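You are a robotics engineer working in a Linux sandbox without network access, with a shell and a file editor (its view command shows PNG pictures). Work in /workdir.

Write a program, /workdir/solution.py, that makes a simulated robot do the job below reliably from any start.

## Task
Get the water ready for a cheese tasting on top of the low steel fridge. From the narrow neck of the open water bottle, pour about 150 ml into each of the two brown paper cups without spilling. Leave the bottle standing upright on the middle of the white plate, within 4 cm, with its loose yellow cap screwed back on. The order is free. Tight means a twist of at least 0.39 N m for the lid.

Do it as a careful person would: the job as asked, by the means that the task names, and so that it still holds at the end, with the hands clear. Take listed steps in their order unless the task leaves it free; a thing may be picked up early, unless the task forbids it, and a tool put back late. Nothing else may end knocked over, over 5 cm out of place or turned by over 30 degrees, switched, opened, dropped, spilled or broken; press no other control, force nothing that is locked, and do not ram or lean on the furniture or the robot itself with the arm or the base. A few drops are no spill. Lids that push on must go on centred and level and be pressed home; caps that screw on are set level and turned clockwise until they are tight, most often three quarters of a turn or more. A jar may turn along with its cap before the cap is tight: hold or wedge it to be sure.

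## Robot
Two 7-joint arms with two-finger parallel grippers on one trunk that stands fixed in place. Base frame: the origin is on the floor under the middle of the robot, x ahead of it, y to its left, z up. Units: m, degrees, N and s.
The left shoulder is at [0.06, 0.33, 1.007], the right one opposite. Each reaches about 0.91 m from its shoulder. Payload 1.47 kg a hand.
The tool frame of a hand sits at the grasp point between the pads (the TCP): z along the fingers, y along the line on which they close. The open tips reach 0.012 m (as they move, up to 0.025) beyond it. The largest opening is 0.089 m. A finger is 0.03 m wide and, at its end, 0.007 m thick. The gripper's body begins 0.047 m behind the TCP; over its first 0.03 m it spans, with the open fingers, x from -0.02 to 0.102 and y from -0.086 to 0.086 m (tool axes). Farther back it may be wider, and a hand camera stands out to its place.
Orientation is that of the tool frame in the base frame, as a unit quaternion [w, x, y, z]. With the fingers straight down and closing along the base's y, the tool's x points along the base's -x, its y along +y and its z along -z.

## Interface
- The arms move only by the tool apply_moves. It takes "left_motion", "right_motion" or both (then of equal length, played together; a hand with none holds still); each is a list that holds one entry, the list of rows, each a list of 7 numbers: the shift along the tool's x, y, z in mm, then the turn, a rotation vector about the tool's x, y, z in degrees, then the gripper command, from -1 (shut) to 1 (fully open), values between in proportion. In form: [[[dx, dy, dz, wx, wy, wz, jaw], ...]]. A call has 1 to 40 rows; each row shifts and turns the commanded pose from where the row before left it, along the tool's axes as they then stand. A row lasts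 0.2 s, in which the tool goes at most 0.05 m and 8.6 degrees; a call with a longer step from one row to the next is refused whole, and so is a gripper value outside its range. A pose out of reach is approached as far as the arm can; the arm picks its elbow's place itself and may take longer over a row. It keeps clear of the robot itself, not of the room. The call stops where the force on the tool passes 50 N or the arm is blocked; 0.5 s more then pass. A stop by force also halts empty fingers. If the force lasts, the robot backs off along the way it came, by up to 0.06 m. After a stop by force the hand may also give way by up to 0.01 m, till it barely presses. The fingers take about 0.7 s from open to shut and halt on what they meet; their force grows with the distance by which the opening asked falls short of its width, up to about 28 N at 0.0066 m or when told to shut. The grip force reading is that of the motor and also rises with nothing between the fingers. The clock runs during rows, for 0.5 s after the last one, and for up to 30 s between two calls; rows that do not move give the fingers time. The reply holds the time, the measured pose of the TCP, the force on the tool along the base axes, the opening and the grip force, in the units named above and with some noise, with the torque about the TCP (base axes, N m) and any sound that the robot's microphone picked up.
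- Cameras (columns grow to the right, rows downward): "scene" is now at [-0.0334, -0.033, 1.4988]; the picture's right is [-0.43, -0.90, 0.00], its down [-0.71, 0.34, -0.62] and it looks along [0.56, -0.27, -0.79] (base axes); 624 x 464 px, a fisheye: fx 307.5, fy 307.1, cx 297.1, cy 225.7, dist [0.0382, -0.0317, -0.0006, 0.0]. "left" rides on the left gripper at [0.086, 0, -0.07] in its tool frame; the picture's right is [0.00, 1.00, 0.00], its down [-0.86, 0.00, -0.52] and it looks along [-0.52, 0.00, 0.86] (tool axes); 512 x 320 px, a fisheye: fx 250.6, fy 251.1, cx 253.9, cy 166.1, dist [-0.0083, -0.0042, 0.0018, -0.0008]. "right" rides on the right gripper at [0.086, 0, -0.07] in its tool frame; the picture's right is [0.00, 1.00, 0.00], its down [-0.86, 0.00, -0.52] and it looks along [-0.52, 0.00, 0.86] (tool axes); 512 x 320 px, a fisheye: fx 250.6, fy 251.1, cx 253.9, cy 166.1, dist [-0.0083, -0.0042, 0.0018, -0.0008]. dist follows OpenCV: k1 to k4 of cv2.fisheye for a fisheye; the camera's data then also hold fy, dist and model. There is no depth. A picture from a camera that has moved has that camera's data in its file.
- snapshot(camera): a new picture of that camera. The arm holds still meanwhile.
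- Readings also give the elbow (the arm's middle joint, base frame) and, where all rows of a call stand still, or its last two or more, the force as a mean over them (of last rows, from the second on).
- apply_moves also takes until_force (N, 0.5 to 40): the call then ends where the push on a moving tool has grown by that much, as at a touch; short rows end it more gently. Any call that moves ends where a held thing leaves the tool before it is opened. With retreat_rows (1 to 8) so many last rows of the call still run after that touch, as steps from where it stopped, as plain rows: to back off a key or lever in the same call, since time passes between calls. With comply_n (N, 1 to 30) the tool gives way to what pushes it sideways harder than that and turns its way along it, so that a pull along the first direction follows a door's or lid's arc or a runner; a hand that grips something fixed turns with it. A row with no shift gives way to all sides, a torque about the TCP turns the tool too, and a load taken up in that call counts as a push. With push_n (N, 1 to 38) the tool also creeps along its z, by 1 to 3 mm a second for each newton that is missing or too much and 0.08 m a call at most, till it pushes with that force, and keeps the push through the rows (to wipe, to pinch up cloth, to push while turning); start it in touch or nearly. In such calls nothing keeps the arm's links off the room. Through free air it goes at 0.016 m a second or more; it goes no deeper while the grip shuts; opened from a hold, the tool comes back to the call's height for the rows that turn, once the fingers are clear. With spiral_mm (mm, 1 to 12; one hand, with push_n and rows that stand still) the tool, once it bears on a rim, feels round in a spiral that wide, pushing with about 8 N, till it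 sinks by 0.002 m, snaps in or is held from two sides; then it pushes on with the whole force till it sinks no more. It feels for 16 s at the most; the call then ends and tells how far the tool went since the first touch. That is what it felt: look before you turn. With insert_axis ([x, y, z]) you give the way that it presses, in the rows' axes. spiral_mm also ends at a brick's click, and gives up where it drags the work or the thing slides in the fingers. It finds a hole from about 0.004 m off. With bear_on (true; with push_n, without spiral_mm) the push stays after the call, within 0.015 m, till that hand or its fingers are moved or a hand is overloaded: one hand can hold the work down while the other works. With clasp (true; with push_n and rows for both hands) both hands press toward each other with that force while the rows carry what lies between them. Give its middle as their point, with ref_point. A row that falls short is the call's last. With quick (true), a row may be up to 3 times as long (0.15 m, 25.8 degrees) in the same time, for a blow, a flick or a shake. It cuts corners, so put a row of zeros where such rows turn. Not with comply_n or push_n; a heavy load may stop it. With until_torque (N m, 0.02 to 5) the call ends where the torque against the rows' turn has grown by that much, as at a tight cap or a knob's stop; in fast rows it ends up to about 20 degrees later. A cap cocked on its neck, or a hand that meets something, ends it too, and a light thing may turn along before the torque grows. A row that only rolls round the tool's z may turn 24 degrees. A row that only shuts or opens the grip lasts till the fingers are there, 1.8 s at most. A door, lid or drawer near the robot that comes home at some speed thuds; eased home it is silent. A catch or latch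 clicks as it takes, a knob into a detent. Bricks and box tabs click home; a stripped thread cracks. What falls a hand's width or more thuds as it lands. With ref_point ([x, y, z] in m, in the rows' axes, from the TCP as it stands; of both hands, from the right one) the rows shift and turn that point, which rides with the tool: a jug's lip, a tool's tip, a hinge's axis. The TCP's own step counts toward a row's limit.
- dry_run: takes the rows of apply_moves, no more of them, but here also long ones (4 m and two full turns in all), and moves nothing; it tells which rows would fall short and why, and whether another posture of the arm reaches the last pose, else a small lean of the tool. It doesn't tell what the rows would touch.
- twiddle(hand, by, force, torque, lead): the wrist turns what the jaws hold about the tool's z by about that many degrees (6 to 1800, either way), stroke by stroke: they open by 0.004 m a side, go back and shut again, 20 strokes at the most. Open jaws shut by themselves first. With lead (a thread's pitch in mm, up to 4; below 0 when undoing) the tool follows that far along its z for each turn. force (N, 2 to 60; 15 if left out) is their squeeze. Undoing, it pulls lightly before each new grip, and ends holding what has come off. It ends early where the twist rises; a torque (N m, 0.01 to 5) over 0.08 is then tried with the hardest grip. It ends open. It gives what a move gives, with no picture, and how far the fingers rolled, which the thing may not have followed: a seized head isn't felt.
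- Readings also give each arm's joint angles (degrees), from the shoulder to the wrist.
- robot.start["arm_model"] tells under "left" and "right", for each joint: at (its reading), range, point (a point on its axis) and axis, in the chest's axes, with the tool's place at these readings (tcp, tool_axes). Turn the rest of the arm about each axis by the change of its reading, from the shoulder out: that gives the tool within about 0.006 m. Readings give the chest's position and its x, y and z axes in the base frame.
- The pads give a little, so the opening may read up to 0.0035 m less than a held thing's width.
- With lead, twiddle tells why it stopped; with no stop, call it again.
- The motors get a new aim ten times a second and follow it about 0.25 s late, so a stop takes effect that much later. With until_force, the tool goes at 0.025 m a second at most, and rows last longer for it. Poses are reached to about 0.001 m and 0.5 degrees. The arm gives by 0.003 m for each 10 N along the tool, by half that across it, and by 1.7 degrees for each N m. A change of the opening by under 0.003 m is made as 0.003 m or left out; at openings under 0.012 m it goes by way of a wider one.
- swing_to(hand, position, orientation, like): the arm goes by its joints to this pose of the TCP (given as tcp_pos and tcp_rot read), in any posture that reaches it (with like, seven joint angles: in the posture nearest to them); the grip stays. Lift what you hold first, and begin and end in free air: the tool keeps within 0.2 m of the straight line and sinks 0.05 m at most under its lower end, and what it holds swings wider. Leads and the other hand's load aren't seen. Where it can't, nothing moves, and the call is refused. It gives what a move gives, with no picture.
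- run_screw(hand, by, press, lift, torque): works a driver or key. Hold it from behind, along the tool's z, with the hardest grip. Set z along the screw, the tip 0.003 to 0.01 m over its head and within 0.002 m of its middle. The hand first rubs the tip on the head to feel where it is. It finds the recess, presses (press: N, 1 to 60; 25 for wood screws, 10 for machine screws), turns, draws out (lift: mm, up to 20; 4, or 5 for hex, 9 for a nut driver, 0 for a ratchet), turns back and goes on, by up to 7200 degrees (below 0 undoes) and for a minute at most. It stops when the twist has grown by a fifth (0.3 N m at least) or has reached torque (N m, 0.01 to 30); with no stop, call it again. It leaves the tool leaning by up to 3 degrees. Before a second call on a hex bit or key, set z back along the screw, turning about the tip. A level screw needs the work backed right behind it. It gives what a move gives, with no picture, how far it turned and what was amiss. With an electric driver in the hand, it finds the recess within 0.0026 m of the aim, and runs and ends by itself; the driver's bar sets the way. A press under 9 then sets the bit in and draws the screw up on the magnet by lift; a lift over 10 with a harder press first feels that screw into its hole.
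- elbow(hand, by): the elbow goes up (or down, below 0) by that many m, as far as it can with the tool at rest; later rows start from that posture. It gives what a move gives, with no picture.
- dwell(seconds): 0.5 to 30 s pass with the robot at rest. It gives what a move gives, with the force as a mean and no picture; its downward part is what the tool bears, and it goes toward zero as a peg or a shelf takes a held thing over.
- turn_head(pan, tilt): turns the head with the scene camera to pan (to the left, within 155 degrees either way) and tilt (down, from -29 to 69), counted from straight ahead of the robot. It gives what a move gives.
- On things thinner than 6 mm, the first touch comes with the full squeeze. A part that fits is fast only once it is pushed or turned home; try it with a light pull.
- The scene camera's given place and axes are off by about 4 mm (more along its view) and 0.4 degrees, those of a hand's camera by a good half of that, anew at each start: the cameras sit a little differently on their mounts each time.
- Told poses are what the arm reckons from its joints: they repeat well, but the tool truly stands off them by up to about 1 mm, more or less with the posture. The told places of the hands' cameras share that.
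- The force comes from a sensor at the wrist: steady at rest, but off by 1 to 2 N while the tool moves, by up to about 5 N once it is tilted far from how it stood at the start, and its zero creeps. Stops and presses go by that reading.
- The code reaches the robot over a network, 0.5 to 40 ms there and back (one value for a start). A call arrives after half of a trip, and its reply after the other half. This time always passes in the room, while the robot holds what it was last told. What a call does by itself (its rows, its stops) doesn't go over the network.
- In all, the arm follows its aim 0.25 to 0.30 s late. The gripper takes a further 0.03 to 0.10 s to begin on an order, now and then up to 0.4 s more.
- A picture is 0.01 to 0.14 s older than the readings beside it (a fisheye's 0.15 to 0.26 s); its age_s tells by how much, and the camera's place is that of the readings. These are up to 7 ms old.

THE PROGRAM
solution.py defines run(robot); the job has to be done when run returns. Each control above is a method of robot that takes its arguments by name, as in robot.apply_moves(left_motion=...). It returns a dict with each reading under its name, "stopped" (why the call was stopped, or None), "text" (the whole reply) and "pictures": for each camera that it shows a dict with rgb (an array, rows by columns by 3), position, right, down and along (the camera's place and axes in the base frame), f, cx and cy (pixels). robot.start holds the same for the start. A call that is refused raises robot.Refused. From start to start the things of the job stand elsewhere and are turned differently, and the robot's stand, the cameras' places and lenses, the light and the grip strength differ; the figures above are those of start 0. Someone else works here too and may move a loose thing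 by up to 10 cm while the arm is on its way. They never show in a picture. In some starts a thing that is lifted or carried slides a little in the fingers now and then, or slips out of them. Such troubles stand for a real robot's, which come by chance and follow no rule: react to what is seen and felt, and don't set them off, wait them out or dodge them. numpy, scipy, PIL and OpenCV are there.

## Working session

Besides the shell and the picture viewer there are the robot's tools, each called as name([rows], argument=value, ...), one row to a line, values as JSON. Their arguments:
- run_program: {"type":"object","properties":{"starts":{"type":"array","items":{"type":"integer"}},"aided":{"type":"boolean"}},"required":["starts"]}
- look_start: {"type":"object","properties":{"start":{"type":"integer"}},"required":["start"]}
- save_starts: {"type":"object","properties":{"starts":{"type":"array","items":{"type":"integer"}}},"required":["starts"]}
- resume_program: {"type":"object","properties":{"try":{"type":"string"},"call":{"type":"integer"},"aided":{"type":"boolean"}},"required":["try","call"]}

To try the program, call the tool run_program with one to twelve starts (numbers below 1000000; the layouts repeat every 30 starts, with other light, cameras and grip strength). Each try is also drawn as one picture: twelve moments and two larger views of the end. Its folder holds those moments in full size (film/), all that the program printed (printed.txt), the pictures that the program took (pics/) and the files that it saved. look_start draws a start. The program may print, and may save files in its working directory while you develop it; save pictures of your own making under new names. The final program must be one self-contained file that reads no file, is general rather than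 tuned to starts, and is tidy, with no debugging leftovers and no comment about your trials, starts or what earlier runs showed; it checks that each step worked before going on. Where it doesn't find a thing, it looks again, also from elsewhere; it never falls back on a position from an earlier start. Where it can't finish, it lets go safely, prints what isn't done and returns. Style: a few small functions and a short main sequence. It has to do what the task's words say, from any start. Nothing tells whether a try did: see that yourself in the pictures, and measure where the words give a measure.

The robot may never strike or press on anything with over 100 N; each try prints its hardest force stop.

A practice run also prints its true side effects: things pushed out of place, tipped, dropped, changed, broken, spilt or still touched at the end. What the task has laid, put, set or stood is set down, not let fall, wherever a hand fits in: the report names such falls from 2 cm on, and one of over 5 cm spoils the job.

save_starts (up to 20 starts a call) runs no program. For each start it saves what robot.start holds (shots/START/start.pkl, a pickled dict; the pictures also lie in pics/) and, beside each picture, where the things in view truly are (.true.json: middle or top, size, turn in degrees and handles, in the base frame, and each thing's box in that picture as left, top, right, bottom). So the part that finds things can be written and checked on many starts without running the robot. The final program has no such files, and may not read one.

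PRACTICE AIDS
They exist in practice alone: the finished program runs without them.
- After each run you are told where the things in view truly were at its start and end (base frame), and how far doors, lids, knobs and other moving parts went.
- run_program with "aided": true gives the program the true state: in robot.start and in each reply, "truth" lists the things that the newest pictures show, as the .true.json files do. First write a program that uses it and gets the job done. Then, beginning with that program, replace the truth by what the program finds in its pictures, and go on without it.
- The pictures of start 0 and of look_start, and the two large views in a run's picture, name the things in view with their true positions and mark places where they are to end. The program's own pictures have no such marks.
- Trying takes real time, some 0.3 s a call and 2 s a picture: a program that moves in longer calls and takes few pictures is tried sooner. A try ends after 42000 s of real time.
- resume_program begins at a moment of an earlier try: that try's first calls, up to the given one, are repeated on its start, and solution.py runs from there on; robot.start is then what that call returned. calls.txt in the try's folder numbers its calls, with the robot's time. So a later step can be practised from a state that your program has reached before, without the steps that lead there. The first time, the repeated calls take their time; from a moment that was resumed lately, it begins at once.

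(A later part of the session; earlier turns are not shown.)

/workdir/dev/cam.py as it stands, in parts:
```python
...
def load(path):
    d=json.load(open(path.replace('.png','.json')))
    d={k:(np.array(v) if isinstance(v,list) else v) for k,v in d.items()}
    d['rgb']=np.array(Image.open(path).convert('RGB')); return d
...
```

View /workdir/runs/014_start11/film.png

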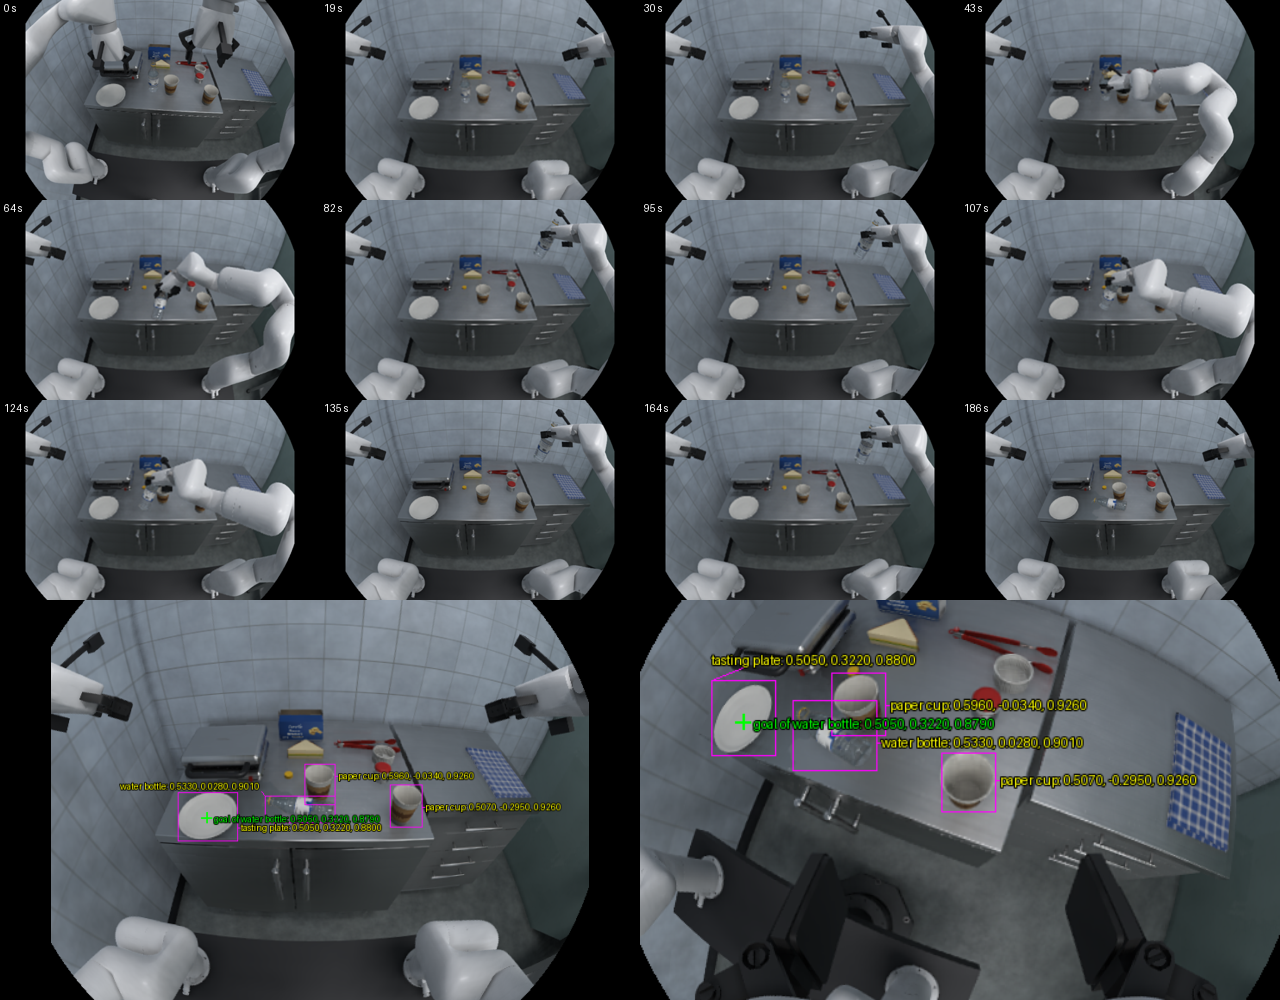

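```bash
cd /workdir && for s in 7 2; do echo == $s; grep -v "watch_grip swing\|apply_moves \[\"stopped in row\|swing_to \[\]" runs/014_start$s/log.txt | cut -c1-210 | head -92; tail -1 runs/014_start$s/log.txt; done
```

```text
== 7
[17 25s] find_things {'first cup': ([0.616, -0.254], 1.9), 'second cup': ([0.54, -0.03], 1.76), 'plate': ([0.54, 0.42], 1.8), 'cap': ([0.665, 0.07], 2.96), 'bottle': ([0.77, -0.015], 2.98)}
[17 25s] survey front 0.378 clutter 577
[18 25s] choose right 17 az 30 gap 31 spare 29 from [ -8. -49.  -6. 106.  19.  84. -29.]
[21 34s] locate bottle [ 0.77  -0.018] 0.73 guess [ 0.77  -0.015] [([0.767, -0.015, 0.976], 0, -90.0)]
[23 35s] locate bottle [ 0.77  -0.018] 0.91 guess [ 0.77  -0.015] [([0.767, -0.015, 0.976], 0, -90.0)]
[26 40s] close_on right [0.7664, -0.0195, 0.9916] F [-1.3, 0.7, 2.2] w 0.055 21.8 q [  40.   37.  -20.   84.  147.   16. -138.]
[27 40s] ring_in_hand [ 6.2 -3.  -2.2] 0.81 [([0.77, -0.017, 0.977], 0, -92.0)]
[30 48s] take_bottle 388 right [0.5292, -0.341, 1.3582] F [-0.2, 0.4, -4.3] w 0.0557 17.8 q [  4. -34.  -9. 119.  42.  31. -50.]
[31 48s] choose right (np.float64(7.782177009901126), -35) az -29 gap 45 spare 36 from [  4. -34.  -9. 119.  42.  31. -50.]
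[33 54s] locate first cup [ 0.6145 -0.2585] 0.79 guess [ 0.616 -0.254] [([0.536, -0.03, 0.926], 0, -110.0), ([0.612, -0.256, 0.926], 0, -112.0)]
[33 54s] ring_in_hand [ 1.4 -0.2 -0.7] 0.78 [([0.536, -0.158, 1.09], 41, -117.0)]
[37 71s] pour 105 left 283
[39 73s] locate first cup [ 0.6143 -0.258 ] 0.8 guess [ 0.6143 -0.258 ] [([0.536, -0.03, 0.926], 0, -110.0), ([0.612, -0.256, 0.926], 0, -112.0)]
[39 73s] water_in_cup 85 expected 105
[39 73s] ring_in_hand [-7.9  0.3 -0.1] 0.74 [([0.537, -0.158, 1.089], 37, -120.0)]
[43 86s] pour 54 left 249
[45 88s] locate first cup [ 0.614 -0.258] 0.8 guess [ 0.614 -0.258] [([0.536, -0.03, 0.926], 0, -110.0), ([0.612, -0.256, 0.926], 0, -112.0)]
[45 88s] water_in_cup 133 expected 139
[45 88s] ring_in_hand [-0.7  0.1  1.4] 0.72 [([0.538, -0.158, 1.089], 37, -120.0)]
[48 96s] pour 17 left 232
[50 99s] locate first cup [ 0.614  -0.2577] 0.8 guess [ 0.614  -0.2577] [([0.536, -0.03, 0.926], 0, -110.0), ([0.612, -0.256, 0.926], 0, -112.0)]
[50 99s] water_in_cup 154 expected 150
[50 99s] ring_in_hand [ 0.5 -0.2 -0.7] 0.7 [([0.537, -0.158, 1.089], 37, -119.0)]
[51 103s] fill_cup weight -2.2
[52 103s] choose right (np.float64(32.00001923832752), -35) az -10 gap 80 spare 40 from [-18. -32.   4. 114.  50.  44. -52.]
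[54 109s] locate second cup [ 0.537  -0.0315] 0.85 guess [ 0.54 -0.03] [([0.536, -0.03, 0.926], 0, -110.0), ([0.612, -0.256, 0.926], 0, -112.0)]
[54 109s] ring_in_hand [-0.4  0.3 -0.1] 0.72 [([0.428, 0.026, 1.09], 37, -94.0)]
[58 127s] pour 105 left 127
[60 130s] locate second cup [ 0.5374 -0.0313] 0.85 guess [ 0.5374 -0.0313] [([0.536, -0.03, 0.926], 0, -110.0), ([0.612, -0.256, 0.926], 0, -112.0)]
[60 130s] water_in_cup 99 expected 105
[60 130s] ring_in_hand [-0.1 -0.2  0.2] 0.72 [([0.428, 0.025, 1.089], 37, -95.0)]
[63 141s] pour 45 left 82
[65 144s] locate second cup [ 0.5384 -0.0306] 0.87 guess [ 0.5384 -0.0306] [([0.536, -0.03, 0.926], 0, -110.0), ([0.612, -0.256, 0.926], 0, -112.0)]
[65 144s] water_in_cup 150 expected 145
[65 144s] ring_in_hand [-0.1 -0.2  0.5] 0.71 [([0.427, 0.025, 1.089], 37, -95.0)]
[66 149s] fill_cup weight -1.0
[67 149s] choose left (array([0.665, 0.07 ]), 52) az -23 gap 34 spare 62 from [ 23. -54. -13. 107.  -4.  80. -10.]
[70 154s] locate cap [0.6635 0.0715] 0.71 guess [0.665 0.07 ] [([0.66, 0.07, 0.876], 0, -90.0)]
[72 156s] locate cap [0.662  0.0715] 0.86 guess [0.665 0.07 ] [([0.66, 0.07, 0.876], 0, -90.0)]
[73 160s] feel False left [0.6521, 0.0763, 0.9019] F [0.7, 0.3, 0.4] w 0.0499 0.1 q [ 23.  21.  -0. 119.  -1.   2.   1.]
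[74 161s] close_on left [0.6522, 0.0762, 0.902] F [1.0, 0.5, 2.6] w 0.0314 21.5 q [ 22.  21.   1. 119.  -0.   2.   0.]
[75 166s] take_cap [([0.541, 0.336, 1.333], 0, -84.0)]
[76 166s] choose right (array([0.438, 0.13 ]), 0) az 41 gap 32 spare 25 from [-22. -31.   7. 113.  52.  46. -53.]
[78 171s] ring_in_hand [-6.4  0.3  0.5] 0.57 [([0.44, 0.131, 1.123], 0, -92.0)]
[81 171s] locate plate [0.5415 0.417 ] 0.8 guess [0.54 0.42] [([0.535, 0.416, 0.88], 0, 5.0)]
[83 177s] feel True right [0.4379, 0.1292, 0.9942] F [-0.5, 0.7, 0.0] w 0.0547 14.4 q [-72. -15. 128. 139.  17. -30.   3.]
[84 178s] let_go right [0.4379, 0.1292, 0.9943] F [-0.3, 0.6, -0.2] w 0.089 0.1 q [-72. -15. 127. 139.  16. -30.   3.] [([0.541, 0.336, 1.333], 0, -84.0)] [([0.432, 0.124, 0.976], 0, -92.0)]
[86 184s] swing right [0.3301, -0.3401, 1.3606] F [-0.2, 0.4, 0.3] w 0.089 0.1 q [ -9. -49.  -6. 106.  19.  84. -29.]
[86 184s] stand_bottle [([0.432, 0.124, 0.976], 0, -92.0)]
[87 184s] choose right 0 az 81 gap 27 spare 24 from [ -9. -49.  -6. 106.  19.  84. -29.]
[90 189s] locate bottle [0.435  0.1255] 0.99 guess [0.438 0.13 ] [([0.432, 0.124, 0.976], 0, -92.0)]
[92 190s] locate bottle [0.432 0.124] 0.87 guess [0.438 0.13 ] [([0.432, 0.124, 0.976], 0, -92.0)]
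[94 194s] close_on right [0.4311, 0.1182, 0.9942] F [-0.3, 0.3, 2.1] w 0.0544 16.9 q [  42.    9.   -7.  134.  128.   66. -151.]
[95 194s] ring_in_hand [ 9.2 -1.8 -5.2] 0.8 [([0.432, 0.125, 0.977], 0, -91.0)]
[95 194s] steady_bottle
[96 194s] choose left None az -49 gap 31 spare 41 from [ 18. -13. -21.  78.  10.  79. -23.]
[98 197s] locate neck [0.4353 0.1261] 0.76 guess [0.4323 0.1246] [([0.432, 0.125, 0.977], 0, -91.0)]
[98 197s] locate cap [0.4027 0.16  ] 0.64 guess [0.4027 0.1585] [([0.401, 0.16, 1.131], 1, -112.0)]
[100 201s] feel True left [0.4259, 0.1332, 1.1105] F [0.9, 0.0, 0.8] w 0.0314 21.1 q [ 30. -38.  -6. 141.  18.  43. -34.]
[101 201s] cap_height 7.4 [([0.432, 0.125, 1.083], 0, -112.0)]
[102 201s] cap_height 7.2 [([0.432, 0.125, 1.083], 0, -112.0)]
[103 202s] let_go left [0.426, 0.1333, 1.1105] F [0.9, 0.2, 0.4] w 0.0506 0.0 q [ 30. -38.  -6. 141.  18.  43. -34.] [([0.433, 0.126, 1.083], 0, -112.0)] [([0.432, 0.125, 0.977], 0, -92.0)]
[103 202s] seat_cap
[106 227s] twiddle ['fingers rolled: 211.0', 'strokes: 3', 'stopped: the twist at the wrist rose to the torque asked for']
[107 227s] cap_height 4.4 [([0.432, 0.125, 1.08], 0, -14.0)]
[107 227s] screw_cap [([0.432, 0.125, 1.08], 0, -14.0)] [([0.432, 0.125, 0.977], 0, -91.0)]
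[109 234s] swing left [0.33, 0.3408, 1.3601] F [0.9, 0.5, 0.4] w 0.0506 0.0 q [ -22.  -16.   -5.   67. -150.  -95.  145.]
[110 236s] let_go right [0.4313, 0.118, 0.9941] F [0.1, 0.7, -0.6] w 0.089 0.1 q [  42.    9.   -7.  134.  128.   66. -151.] [([0.432, 0.124, 1.08], 0, -14.0)] [([0.432, 0.124, 0.976], 0, -91.0)]
[112 241s] swing right [0.3296, -0.3402, 1.3594] F [0.2, 0.5, -0.3] w 0.089 0.1 q [-40. -48.   1. 104.  38.  95. -45.]
[125 254s] find_things {'first cup': ([0.616, -0.254], 1.87), 'second cup': ([0.538, -0.028], 1.62), 'plate': ([0.54, 0.42], 1.78), 'bottle': ([0.435, 0.125], 2.43)}
[125 254s] survey front 0.378 clutter 577
[125 254s] choose RAISED Trouble('there is no free way for the left arm')
[125 254s] take_bottle RAISED Trouble('there is no free way for the left arm')
[138 269s] find_things {'first cup': ([0.616, -0.254], 1.85), 'second cup': ([0.54, -0.03], 1.7), 'plate': ([0.54, 0.42], 1.8), 'bottle': ([0.435, 0.125], 2.57)}
[138 269s] survey front 0.378 clutter 577
[138 269s] choose RAISED Trouble('there is no free way for the left arm')
[138 269s] take_bottle RAISED Trouble('there is no free way for the left arm')
[151 284s] find_things {'first cup': ([0.616, -0.254], 1.85), 'second cup': ([0.54, -0.028], 1.67), 'plate': ([0.54, 0.42], 1.8), 'bottle': ([0.435, 0.125], 2.56)}
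[151 284s] survey front 0.378 clutter 577
[151 284s] choose RAISED Trouble('there is no free way for the left arm')
[151 284s] take_bottle RAISED Trouble('there is no free way for the left arm')
[164 298s] find_things {'first cup': ([0.616, -0.256], 1.85), 'second cup': ([0.54, -0.03], 1.69), 'plate': ([0.54, 0.42], 1.79), 'bottle': ([0.435, 0.125], 2.49)}
[164 298s] survey front 0.378 clutter 577
[164 298s] choose RAISED Trouble('there is no free way for the left arm')
[164 298s] take_bottle RAISED Trouble('there is no free way for the left arm')
[177 313s] find_things {'first cup': ([0.616, -0.254], 1.87), 'second cup': ([0.54, -0.03], 1.66), 'plate': ([0.54, 0.42], 1.8), 'bottle': ([0.435, 0.125], 2.52)}
[177 313s] survey front 0.378 clutter 577
[177 313s] choose RAISED Trouble('there is no free way for the left arm')
[177 313s] take_bottle RAISED Trouble('there is no free way for the left arm')
[190 327s] find_things {'first cup': ([0.616, -0.254], 1.84), 'second cup': ([0.542, -0.03], 1.69), 'plate': ([0.54, 0.42], 1.79), 'bottle': ([0.435, 0.125], 2.57)}
[190 327s] survey front 0.378 clutter 577
[190 327s] choose RAISED Trouble('there is no free way for the left arm')
[203 342s] end real 3713
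== 2
[17 25s] find_things {'first cup': ([0.85, 0.048], 1.97), 'second cup': ([0.546, -0.024], 1.63), 'plate': ([0.58, 0.412], 1.73), 'cap': ([0.765, 0.125], 2.25), 'bottle': ([0.525, 0.1], 2.47)}
[17 25s] survey front 0.47 clutter 589
[18 25s] choose right 10 az 19 gap 14 spare 23 from [-11. -49.  -6. 106.  20.  84. -31.]
[21 34s] locate bottle [0.5265 0.1   ] 0.96 guess [0.525 0.1  ] [([0.522, 0.099, 0.976], 0, -75.0)]
[23 35s] locate bottle [0.528  0.0985] 0.9 guess [0.525 0.1  ] [([0.522, 0.099, 0.976], 0, -75.0)]
[26 40s] close_on right [0.5262, 0.0973, 0.9892] F [0.2, 0.7, 1.3] w 0.0575 20.4 q [ 30.  39.  37. 117.  45. -72. -38.]
[27 40s] ring_in_hand [ 2.9 -2.  -0.7] 0.81 [([0.525, 0.096, 0.977], 1, -77.0)]
[30 48s] take_bottle 372 right [0.5302, -0.34, 1.3591] F [1.6, -0.9, -5.1] w 0.0573 17.0 q [ 21. -38. -18. 125.  38.  17. -50.]
[30 48s] choose RAISED Trouble('there is no free way for the right arm')
[30 48s] fill_cup RAISED Trouble('there is no free way for the right arm')
[38 55s] find_things {'first cup': ([0.852, 0.05], 2.15), 'second cup': ([0.548, -0.022], 1.61), 'plate': ([0.58, 0.412], 1.74), 'cap': ([0.765, 0.125], 2.85)}
[38 55s] survey front 0.47 clutter 589
[39 55s] choose right (np.float64(15.637477932856555), -50) az -38 gap 72 spare 19 from [ 22. -38. -18. 125.  38.  18. -50.]
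[41 64s] locate first cup [0.8445 0.0455] 0.91 guess [0.852 0.05 ] [([0.843, 0.045, 0.926], 0, -9.0), ([0.543, -0.026, 0.926], 0, -88.0)]
[41 64s] ring_in_hand [-0.1 -0.2  0.5] 0.76 [([0.756, 0.128, 1.093], 45, -89.0)]
[45 82s] pour 105 left 267
[47 84s] locate first cup [0.8444 0.0468] 0.92 guess [0.8444 0.0453] [([0.843, 0.045, 0.926], 0, -9.0), ([0.543, -0.026, 0.926], 0, -88.0)]
[47 84s] water_in_cup 121 expected 105
[47 84s] ring_in_hand [-0.7  1.1 -0.1] 0.76 [([0.757, 0.129, 1.095], 45, -89.0)]
[50 93s] pour 29 left 238
[52 95s] locate first cup [0.8444 0.0469] 0.91 guess [0.8444 0.0469] [([0.843, 0.045, 0.926], 0, -9.0), ([0.543, -0.026, 0.926], 0, -88.0)]
[52 95s] water_in_cup 152 expected 150
[52 95s] ring_in_hand [ 0.2 -0.4 -0.1] 0.77 [([0.757, 0.129, 1.095], 46, -88.0)]
[53 102s] fill_cup weight -3.4
[54 102s] choose right (np.float64(42.26636686215761), 35) az 84 gap 111 spare 46 from [  2. -35.  -5. 122.  55.  26. -60.]
[56 107s] locate second cup [ 0.545 -0.025] 0.9 guess [ 0.548 -0.022] [([0.843, 0.045, 0.926], 0, -9.0), ([0.543, -0.026, 0.926], 0, -88.0)]
[56 107s] ring_in_hand [ 0.2 -0.2 -0.4] 0.83 [([0.565, -0.146, 1.094], 45, -43.0)]
[60 124s] pour 105 left 133
[62 127s] locate second cup [ 0.5453 -0.0253] 0.92 guess [ 0.5453 -0.0253] [([0.843, 0.045, 0.926], 0, -9.0), ([0.543, -0.026, 0.926], 0, -88.0)]
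[62 127s] water_in_cup 101 expected 105
[62 127s] ring_in_hand [ 0.2  0.1 -0.4] 0.82 [([0.564, -0.146, 1.094], 45, -44.0)]
[65 137s] pour 45 left 88
[67 140s] locate second cup [ 0.5456 -0.0241] 0.9 guess [ 0.5456 -0.0256] [([0.843, 0.045, 0.926], 0, -9.0), ([0.543, -0.026, 0.926], 0, -88.0)]
[67 140s] water_in_cup 140 expected 145
[67 140s] ring_in_hand [ 0.2 -0.2 -0.1] 0.83 [([0.564, -0.147, 1.095], 45, -43.0)]
[70 147s] pour 10 left 78
[72 150s] locate second cup [ 0.5463 -0.0266] 0.92 guess [ 0.5463 -0.0236] [([0.843, 0.045, 0.926], 0, -9.0), ([0.543, -0.026, 0.926], 0, -88.0)]
[72 150s] water_in_cup 156 expected 150
[72 150s] ring_in_hand [-0.1  0.1  0.2] 0.83 [([0.565, -0.146, 1.095], 45, -43.0)]
[73 155s] fill_cup weight -2.1
[74 155s] choose left (array([0.765, 0.125]), 52) az -16 gap 38 spare 65 from [ 15. -53. -11. 108.   2.  80. -15.]
[77 160s] locate cap [0.762 0.125] 0.75 guess [0.765 0.125] [([0.76, 0.12, 0.876], 0, -90.0)]
[79 162s] locate cap [0.7605 0.1235] 0.83 guess [0.765 0.125] [([0.76, 0.12, 0.876], 0, -90.0)]
[80 165s] feel False left [0.7477, 0.1266, 0.9012] F [-0.1, -0.4, 0.1] w 0.05 0.2 q [ 15.  33.   1. 100.  -1.   9.   1.]
[81 167s] close_on left [0.7478, 0.1266, 0.9011] F [0.1, -0.4, 0.2] w 0.0316 16.0 q [ 15.  33.   1. 100.  -1.   9.   1.]
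[82 172s] take_cap [([0.543, 0.334, 1.336], 1, -93.0)]
[83 172s] choose right (array([0.53, 0.16]), 0) az 36 gap 33 spare 32 from [  7. -36.  -9. 123.  53.  24. -60.]
[85 177s] ring_in_hand [-1.   0.3  0.2] 0.84 [([0.53, 0.159, 1.126], 0, -59.0)]
[88 177s] locate plate [0.5815 0.4135] 0.76 guess [0.58  0.412] [([0.572, 0.407, 0.88], 0, -143.0)]
[90 184s] feel True right [0.5296, 0.1593, 0.9891] F [1.9, -0.3, -0.7] w 0.0573 16.7 q [ 71.  34. -22. 120.  18. -50.   3.]
[91 185s] let_go right [0.5296, 0.1592, 0.9891] F [1.6, -0.5, -0.5] w 0.0888 0.0 q [ 71.  34. -22. 120.  18. -50.   3.] [([0.543, 0.333, 1.336], 1, -93.0)] [([0.528, 0.157, 0.976], 0, -59.0)]
[93 191s] swing right [0.331, -0.3397, 1.3602] F [1.0, -0.1, -0.8] w 0.0888 0.0 q [-11. -49.  -6. 106.  20.  84. -31.]
[93 191s] stand_bottle [([0.528, 0.157, 0.976], 0, -59.0)]
[94 191s] choose right 0 az 31 gap 39 spare 21 from [-11. -49.  -6. 106.  20.  84. -31.]
[97 196s] locate bottle [0.5315 0.1585] 0.99 guess [0.53 0.16] [([0.528, 0.157, 0.976], 0, -59.0)]
[99 197s] locate bottle [0.533 0.16 ] 0.9 guess [0.53 0.16] [([0.528, 0.157, 0.976], 0, -59.0)]
[101 200s] close_on right [0.5273, 0.1566, 0.9945] F [1.6, -0.8, -0.2] w 0.0564 19.8 q [ 32.  46.  32. 112.  23. -74. -31.]
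[102 200s] ring_in_hand [ 8.  -1.4 -5.8] 0.85 [([0.529, 0.157, 0.977], 0, -59.0)]
[102 200s] steady_bottle
[103 200s] choose left None az 30 gap 22 spare 65 from [  7. -13. -13.  79.  13.  79. -24.]
[105 203s] locate neck [0.5288 0.1594] 0.57 guess [0.5318 0.1594] [([0.529, 0.157, 0.977], 0, -59.0)]
[105 203s] locate cap [0.4929 0.1413] 0.75 guess [0.4929 0.1368] [([0.494, 0.139, 1.133], 1, -43.0)]
[107 207s] feel True left [0.5182, 0.149, 1.1083] F [-0.3, 0.0, 0.9] w 0.0316 16.9 q [-12. -16.  41. 117. -26.  58.  71.]
[108 207s] cap_height 7.4 [([0.53, 0.157, 1.083], 0, -42.0)]
[109 207s] cap_height 7.4 [([0.53, 0.157, 1.083], 0, -42.0)]
[110 208s] let_go left [0.5183, 0.1489, 1.1082] F [0.0, -0.5, 0.6] w 0.0504 0.1 q [-12. -16.  41. 117. -26.  58.  71.] [([0.53, 0.157, 1.083], 0, -42.0)] [([0.529, 0.157, 0.977], 0, -59.0)]
[110 208s] seat_cap
[113 238s] twiddle ['fingers rolled: 262.0', 'strokes: 4', 'stopped: the twist at the wrist rose to the torque asked for']
[114 238s] cap_height 4.4 [([0.529, 0.156, 1.08], 1, 39.0)]
[114 238s] screw_cap [([0.529, 0.156, 1.08], 1, 39.0)] [([0.527, 0.156, 0.977], 1, -74.0)]
[116 242s] swing left [0.3295, 0.3398, 1.3602] F [0.3, -0.3, 0.5] w 0.0504 0.0 q [-40. -48.   1. 104.  38.  95. -46.]
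[117 243s] let_go right [0.5272, 0.1566, 0.9945] F [1.8, -0.5, -1.0] w 0.0888 0.1 q [ 32.  46.  32. 112.  23. -74. -31.] [([0.526, 0.155, 1.08], 0, 39.0)] [([0.526, 0.155, 0.976], 0, -74.0)]
[119 249s] swing right [0.33, -0.3403, 1.3604] F [0.9, 0.0, -0.5] w 0.0888 0.0 q [-11. -49.  -6. 106.  20.  84. -30.]
[132 260s] find_things {'first cup': ([0.848, 0.048], 1.99), 'second cup': ([0.546, -0.024], 1.58), 'plate': ([0.58, 0.412], 1.69), 'bottle': ([0.53, 0.155], 2.18)}
[132 260s] survey front 0.47 clutter 589
[133 260s] choose left 10 az -38 gap 89 spare 24 from [-30. -48.  -1. 104.  32.  91. -41.]
[136 267s] locate bottle [0.5225 0.158 ] 0.99 guess [0.53  0.155] [([0.526, 0.155, 0.976], 0, -74.0)]
[138 268s] locate bottle [0.527  0.1565] 0.89 guess [0.53  0.155] [([0.526, 0.155, 0.976], 0, -74.0)]
[141 273s] close_on left [0.5248, 0.1561, 0.9881] F [0.2, -0.1, 0.5] w 0.0575 17.9 q [ -10.  -14.   22.  152.  141.   47. -151.]
[144 280s] take_bottle 77 left [0.5313, 0.3412, 1.3604] F [0.7, -0.2, -1.0] w 0.0575 16.9 q [-17. -34.   5. 121.  70.  36. -69.]
[145 280s] choose left (array([0.58 , 0.412]), 0.009) az -11 gap 124 spare 23 from [-17. -34.   5. 121.  70.  36. -69.]
[149 283s] locate plate [0.58   0.4105] 0.73 guess [0.58  0.412] [([0.572, 0.407, 0.88], 0, -143.0)]
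[151 289s] feel True left [0.5798, 0.4112, 0.9943] F [0.2, -0.2, 0.1] w 0.0575 17.4 q [ -19.   -8.    1.  146.  138.   45. -152.]
[152 290s] let_go left [0.5797, 0.4112, 0.9942] F [0.1, -0.1, 0.4] w 0.0888 0.0 q [ -19.   -8.    1.  146.  138.   45. -152.] [([0.581, 0.409, 1.086], 0, 65.0)] [([0.581, 0.409, 0.983], 0, -49.0)]
[154 295s] swing left [0.3298, 0.3397, 1.3606] F [0.4, -0.6, 0.0] w 0.0888 0.0 q [ 17. -52. -12. 107.   0.  81. -14.]
[154 295s] stand_bottle [([0.581, 0.409, 0.983], 0, -49.0)]
[167 306s] find_things {'first cup': ([0.852, 0.048], 1.99), 'second cup': ([0.548, -0.024], 1.66), 'plate': ([0.58, 0.412], 1.61), 'bottle': ([0.585, 0.415], 1.75)}
[167 306s] survey front 0.47 clutter 589
[167 306s] end real 3679
[167 306s] end real 3679
```

```bash
cd /workdir && cat > dev/show.py <<'E'
import sys,pickle,numpy as np
from PIL import Image,ImageDraw
def show(specs,out,cols=3,scale=1.0):
    ims=[]
    for run,calls in specs:
        V=pickle.load(open(f'/workdir/runs/{run}/views.pkl','rb'))
        for v in V:
            if v[0] in calls or (len(v)>4 and v[4] in calls):
                im=Image.fromarray(v[3]['rgb']).resize((int(512*scale),int(320*scale))); ImageDraw.Draw(im).text((4,4),f'{run} {v[0]} {v[1]} {v[4] if len(v)>4 else ""}',fill=(255,0,0)); ims.append(im)
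    w,h=ims[0].size; S=Image.new('RGB',(w*cols,h*((len(ims)+cols-1)//cols)))
    for i,im in enumerate(ims): S.paste(im,(i%cols*w,i//cols*h))
    S.save(out)
if __name__=='__main__':
    a=sys.argv[1:]; cols=int(a[0]); scale=float(a[1])
    show([(x.split(':')[0],[int(c) if c.isdigit() else c for c in x.split(':')[1].split(',')]) for x in a[2:]],'/workdir/view/a.png',cols,scale)
E
python3 dev/show.py 3 1 014_start11:23,27,33,35,39,105 014_start20:35,84,87,90,96 014_start7:pour; python3 -c "
from PIL import Image
im=Image.open('/workdir/view/a.png'); im.crop((0,0,1536,1280)).save('/workdir/view/a.png')"
```

```text
(no output)
```

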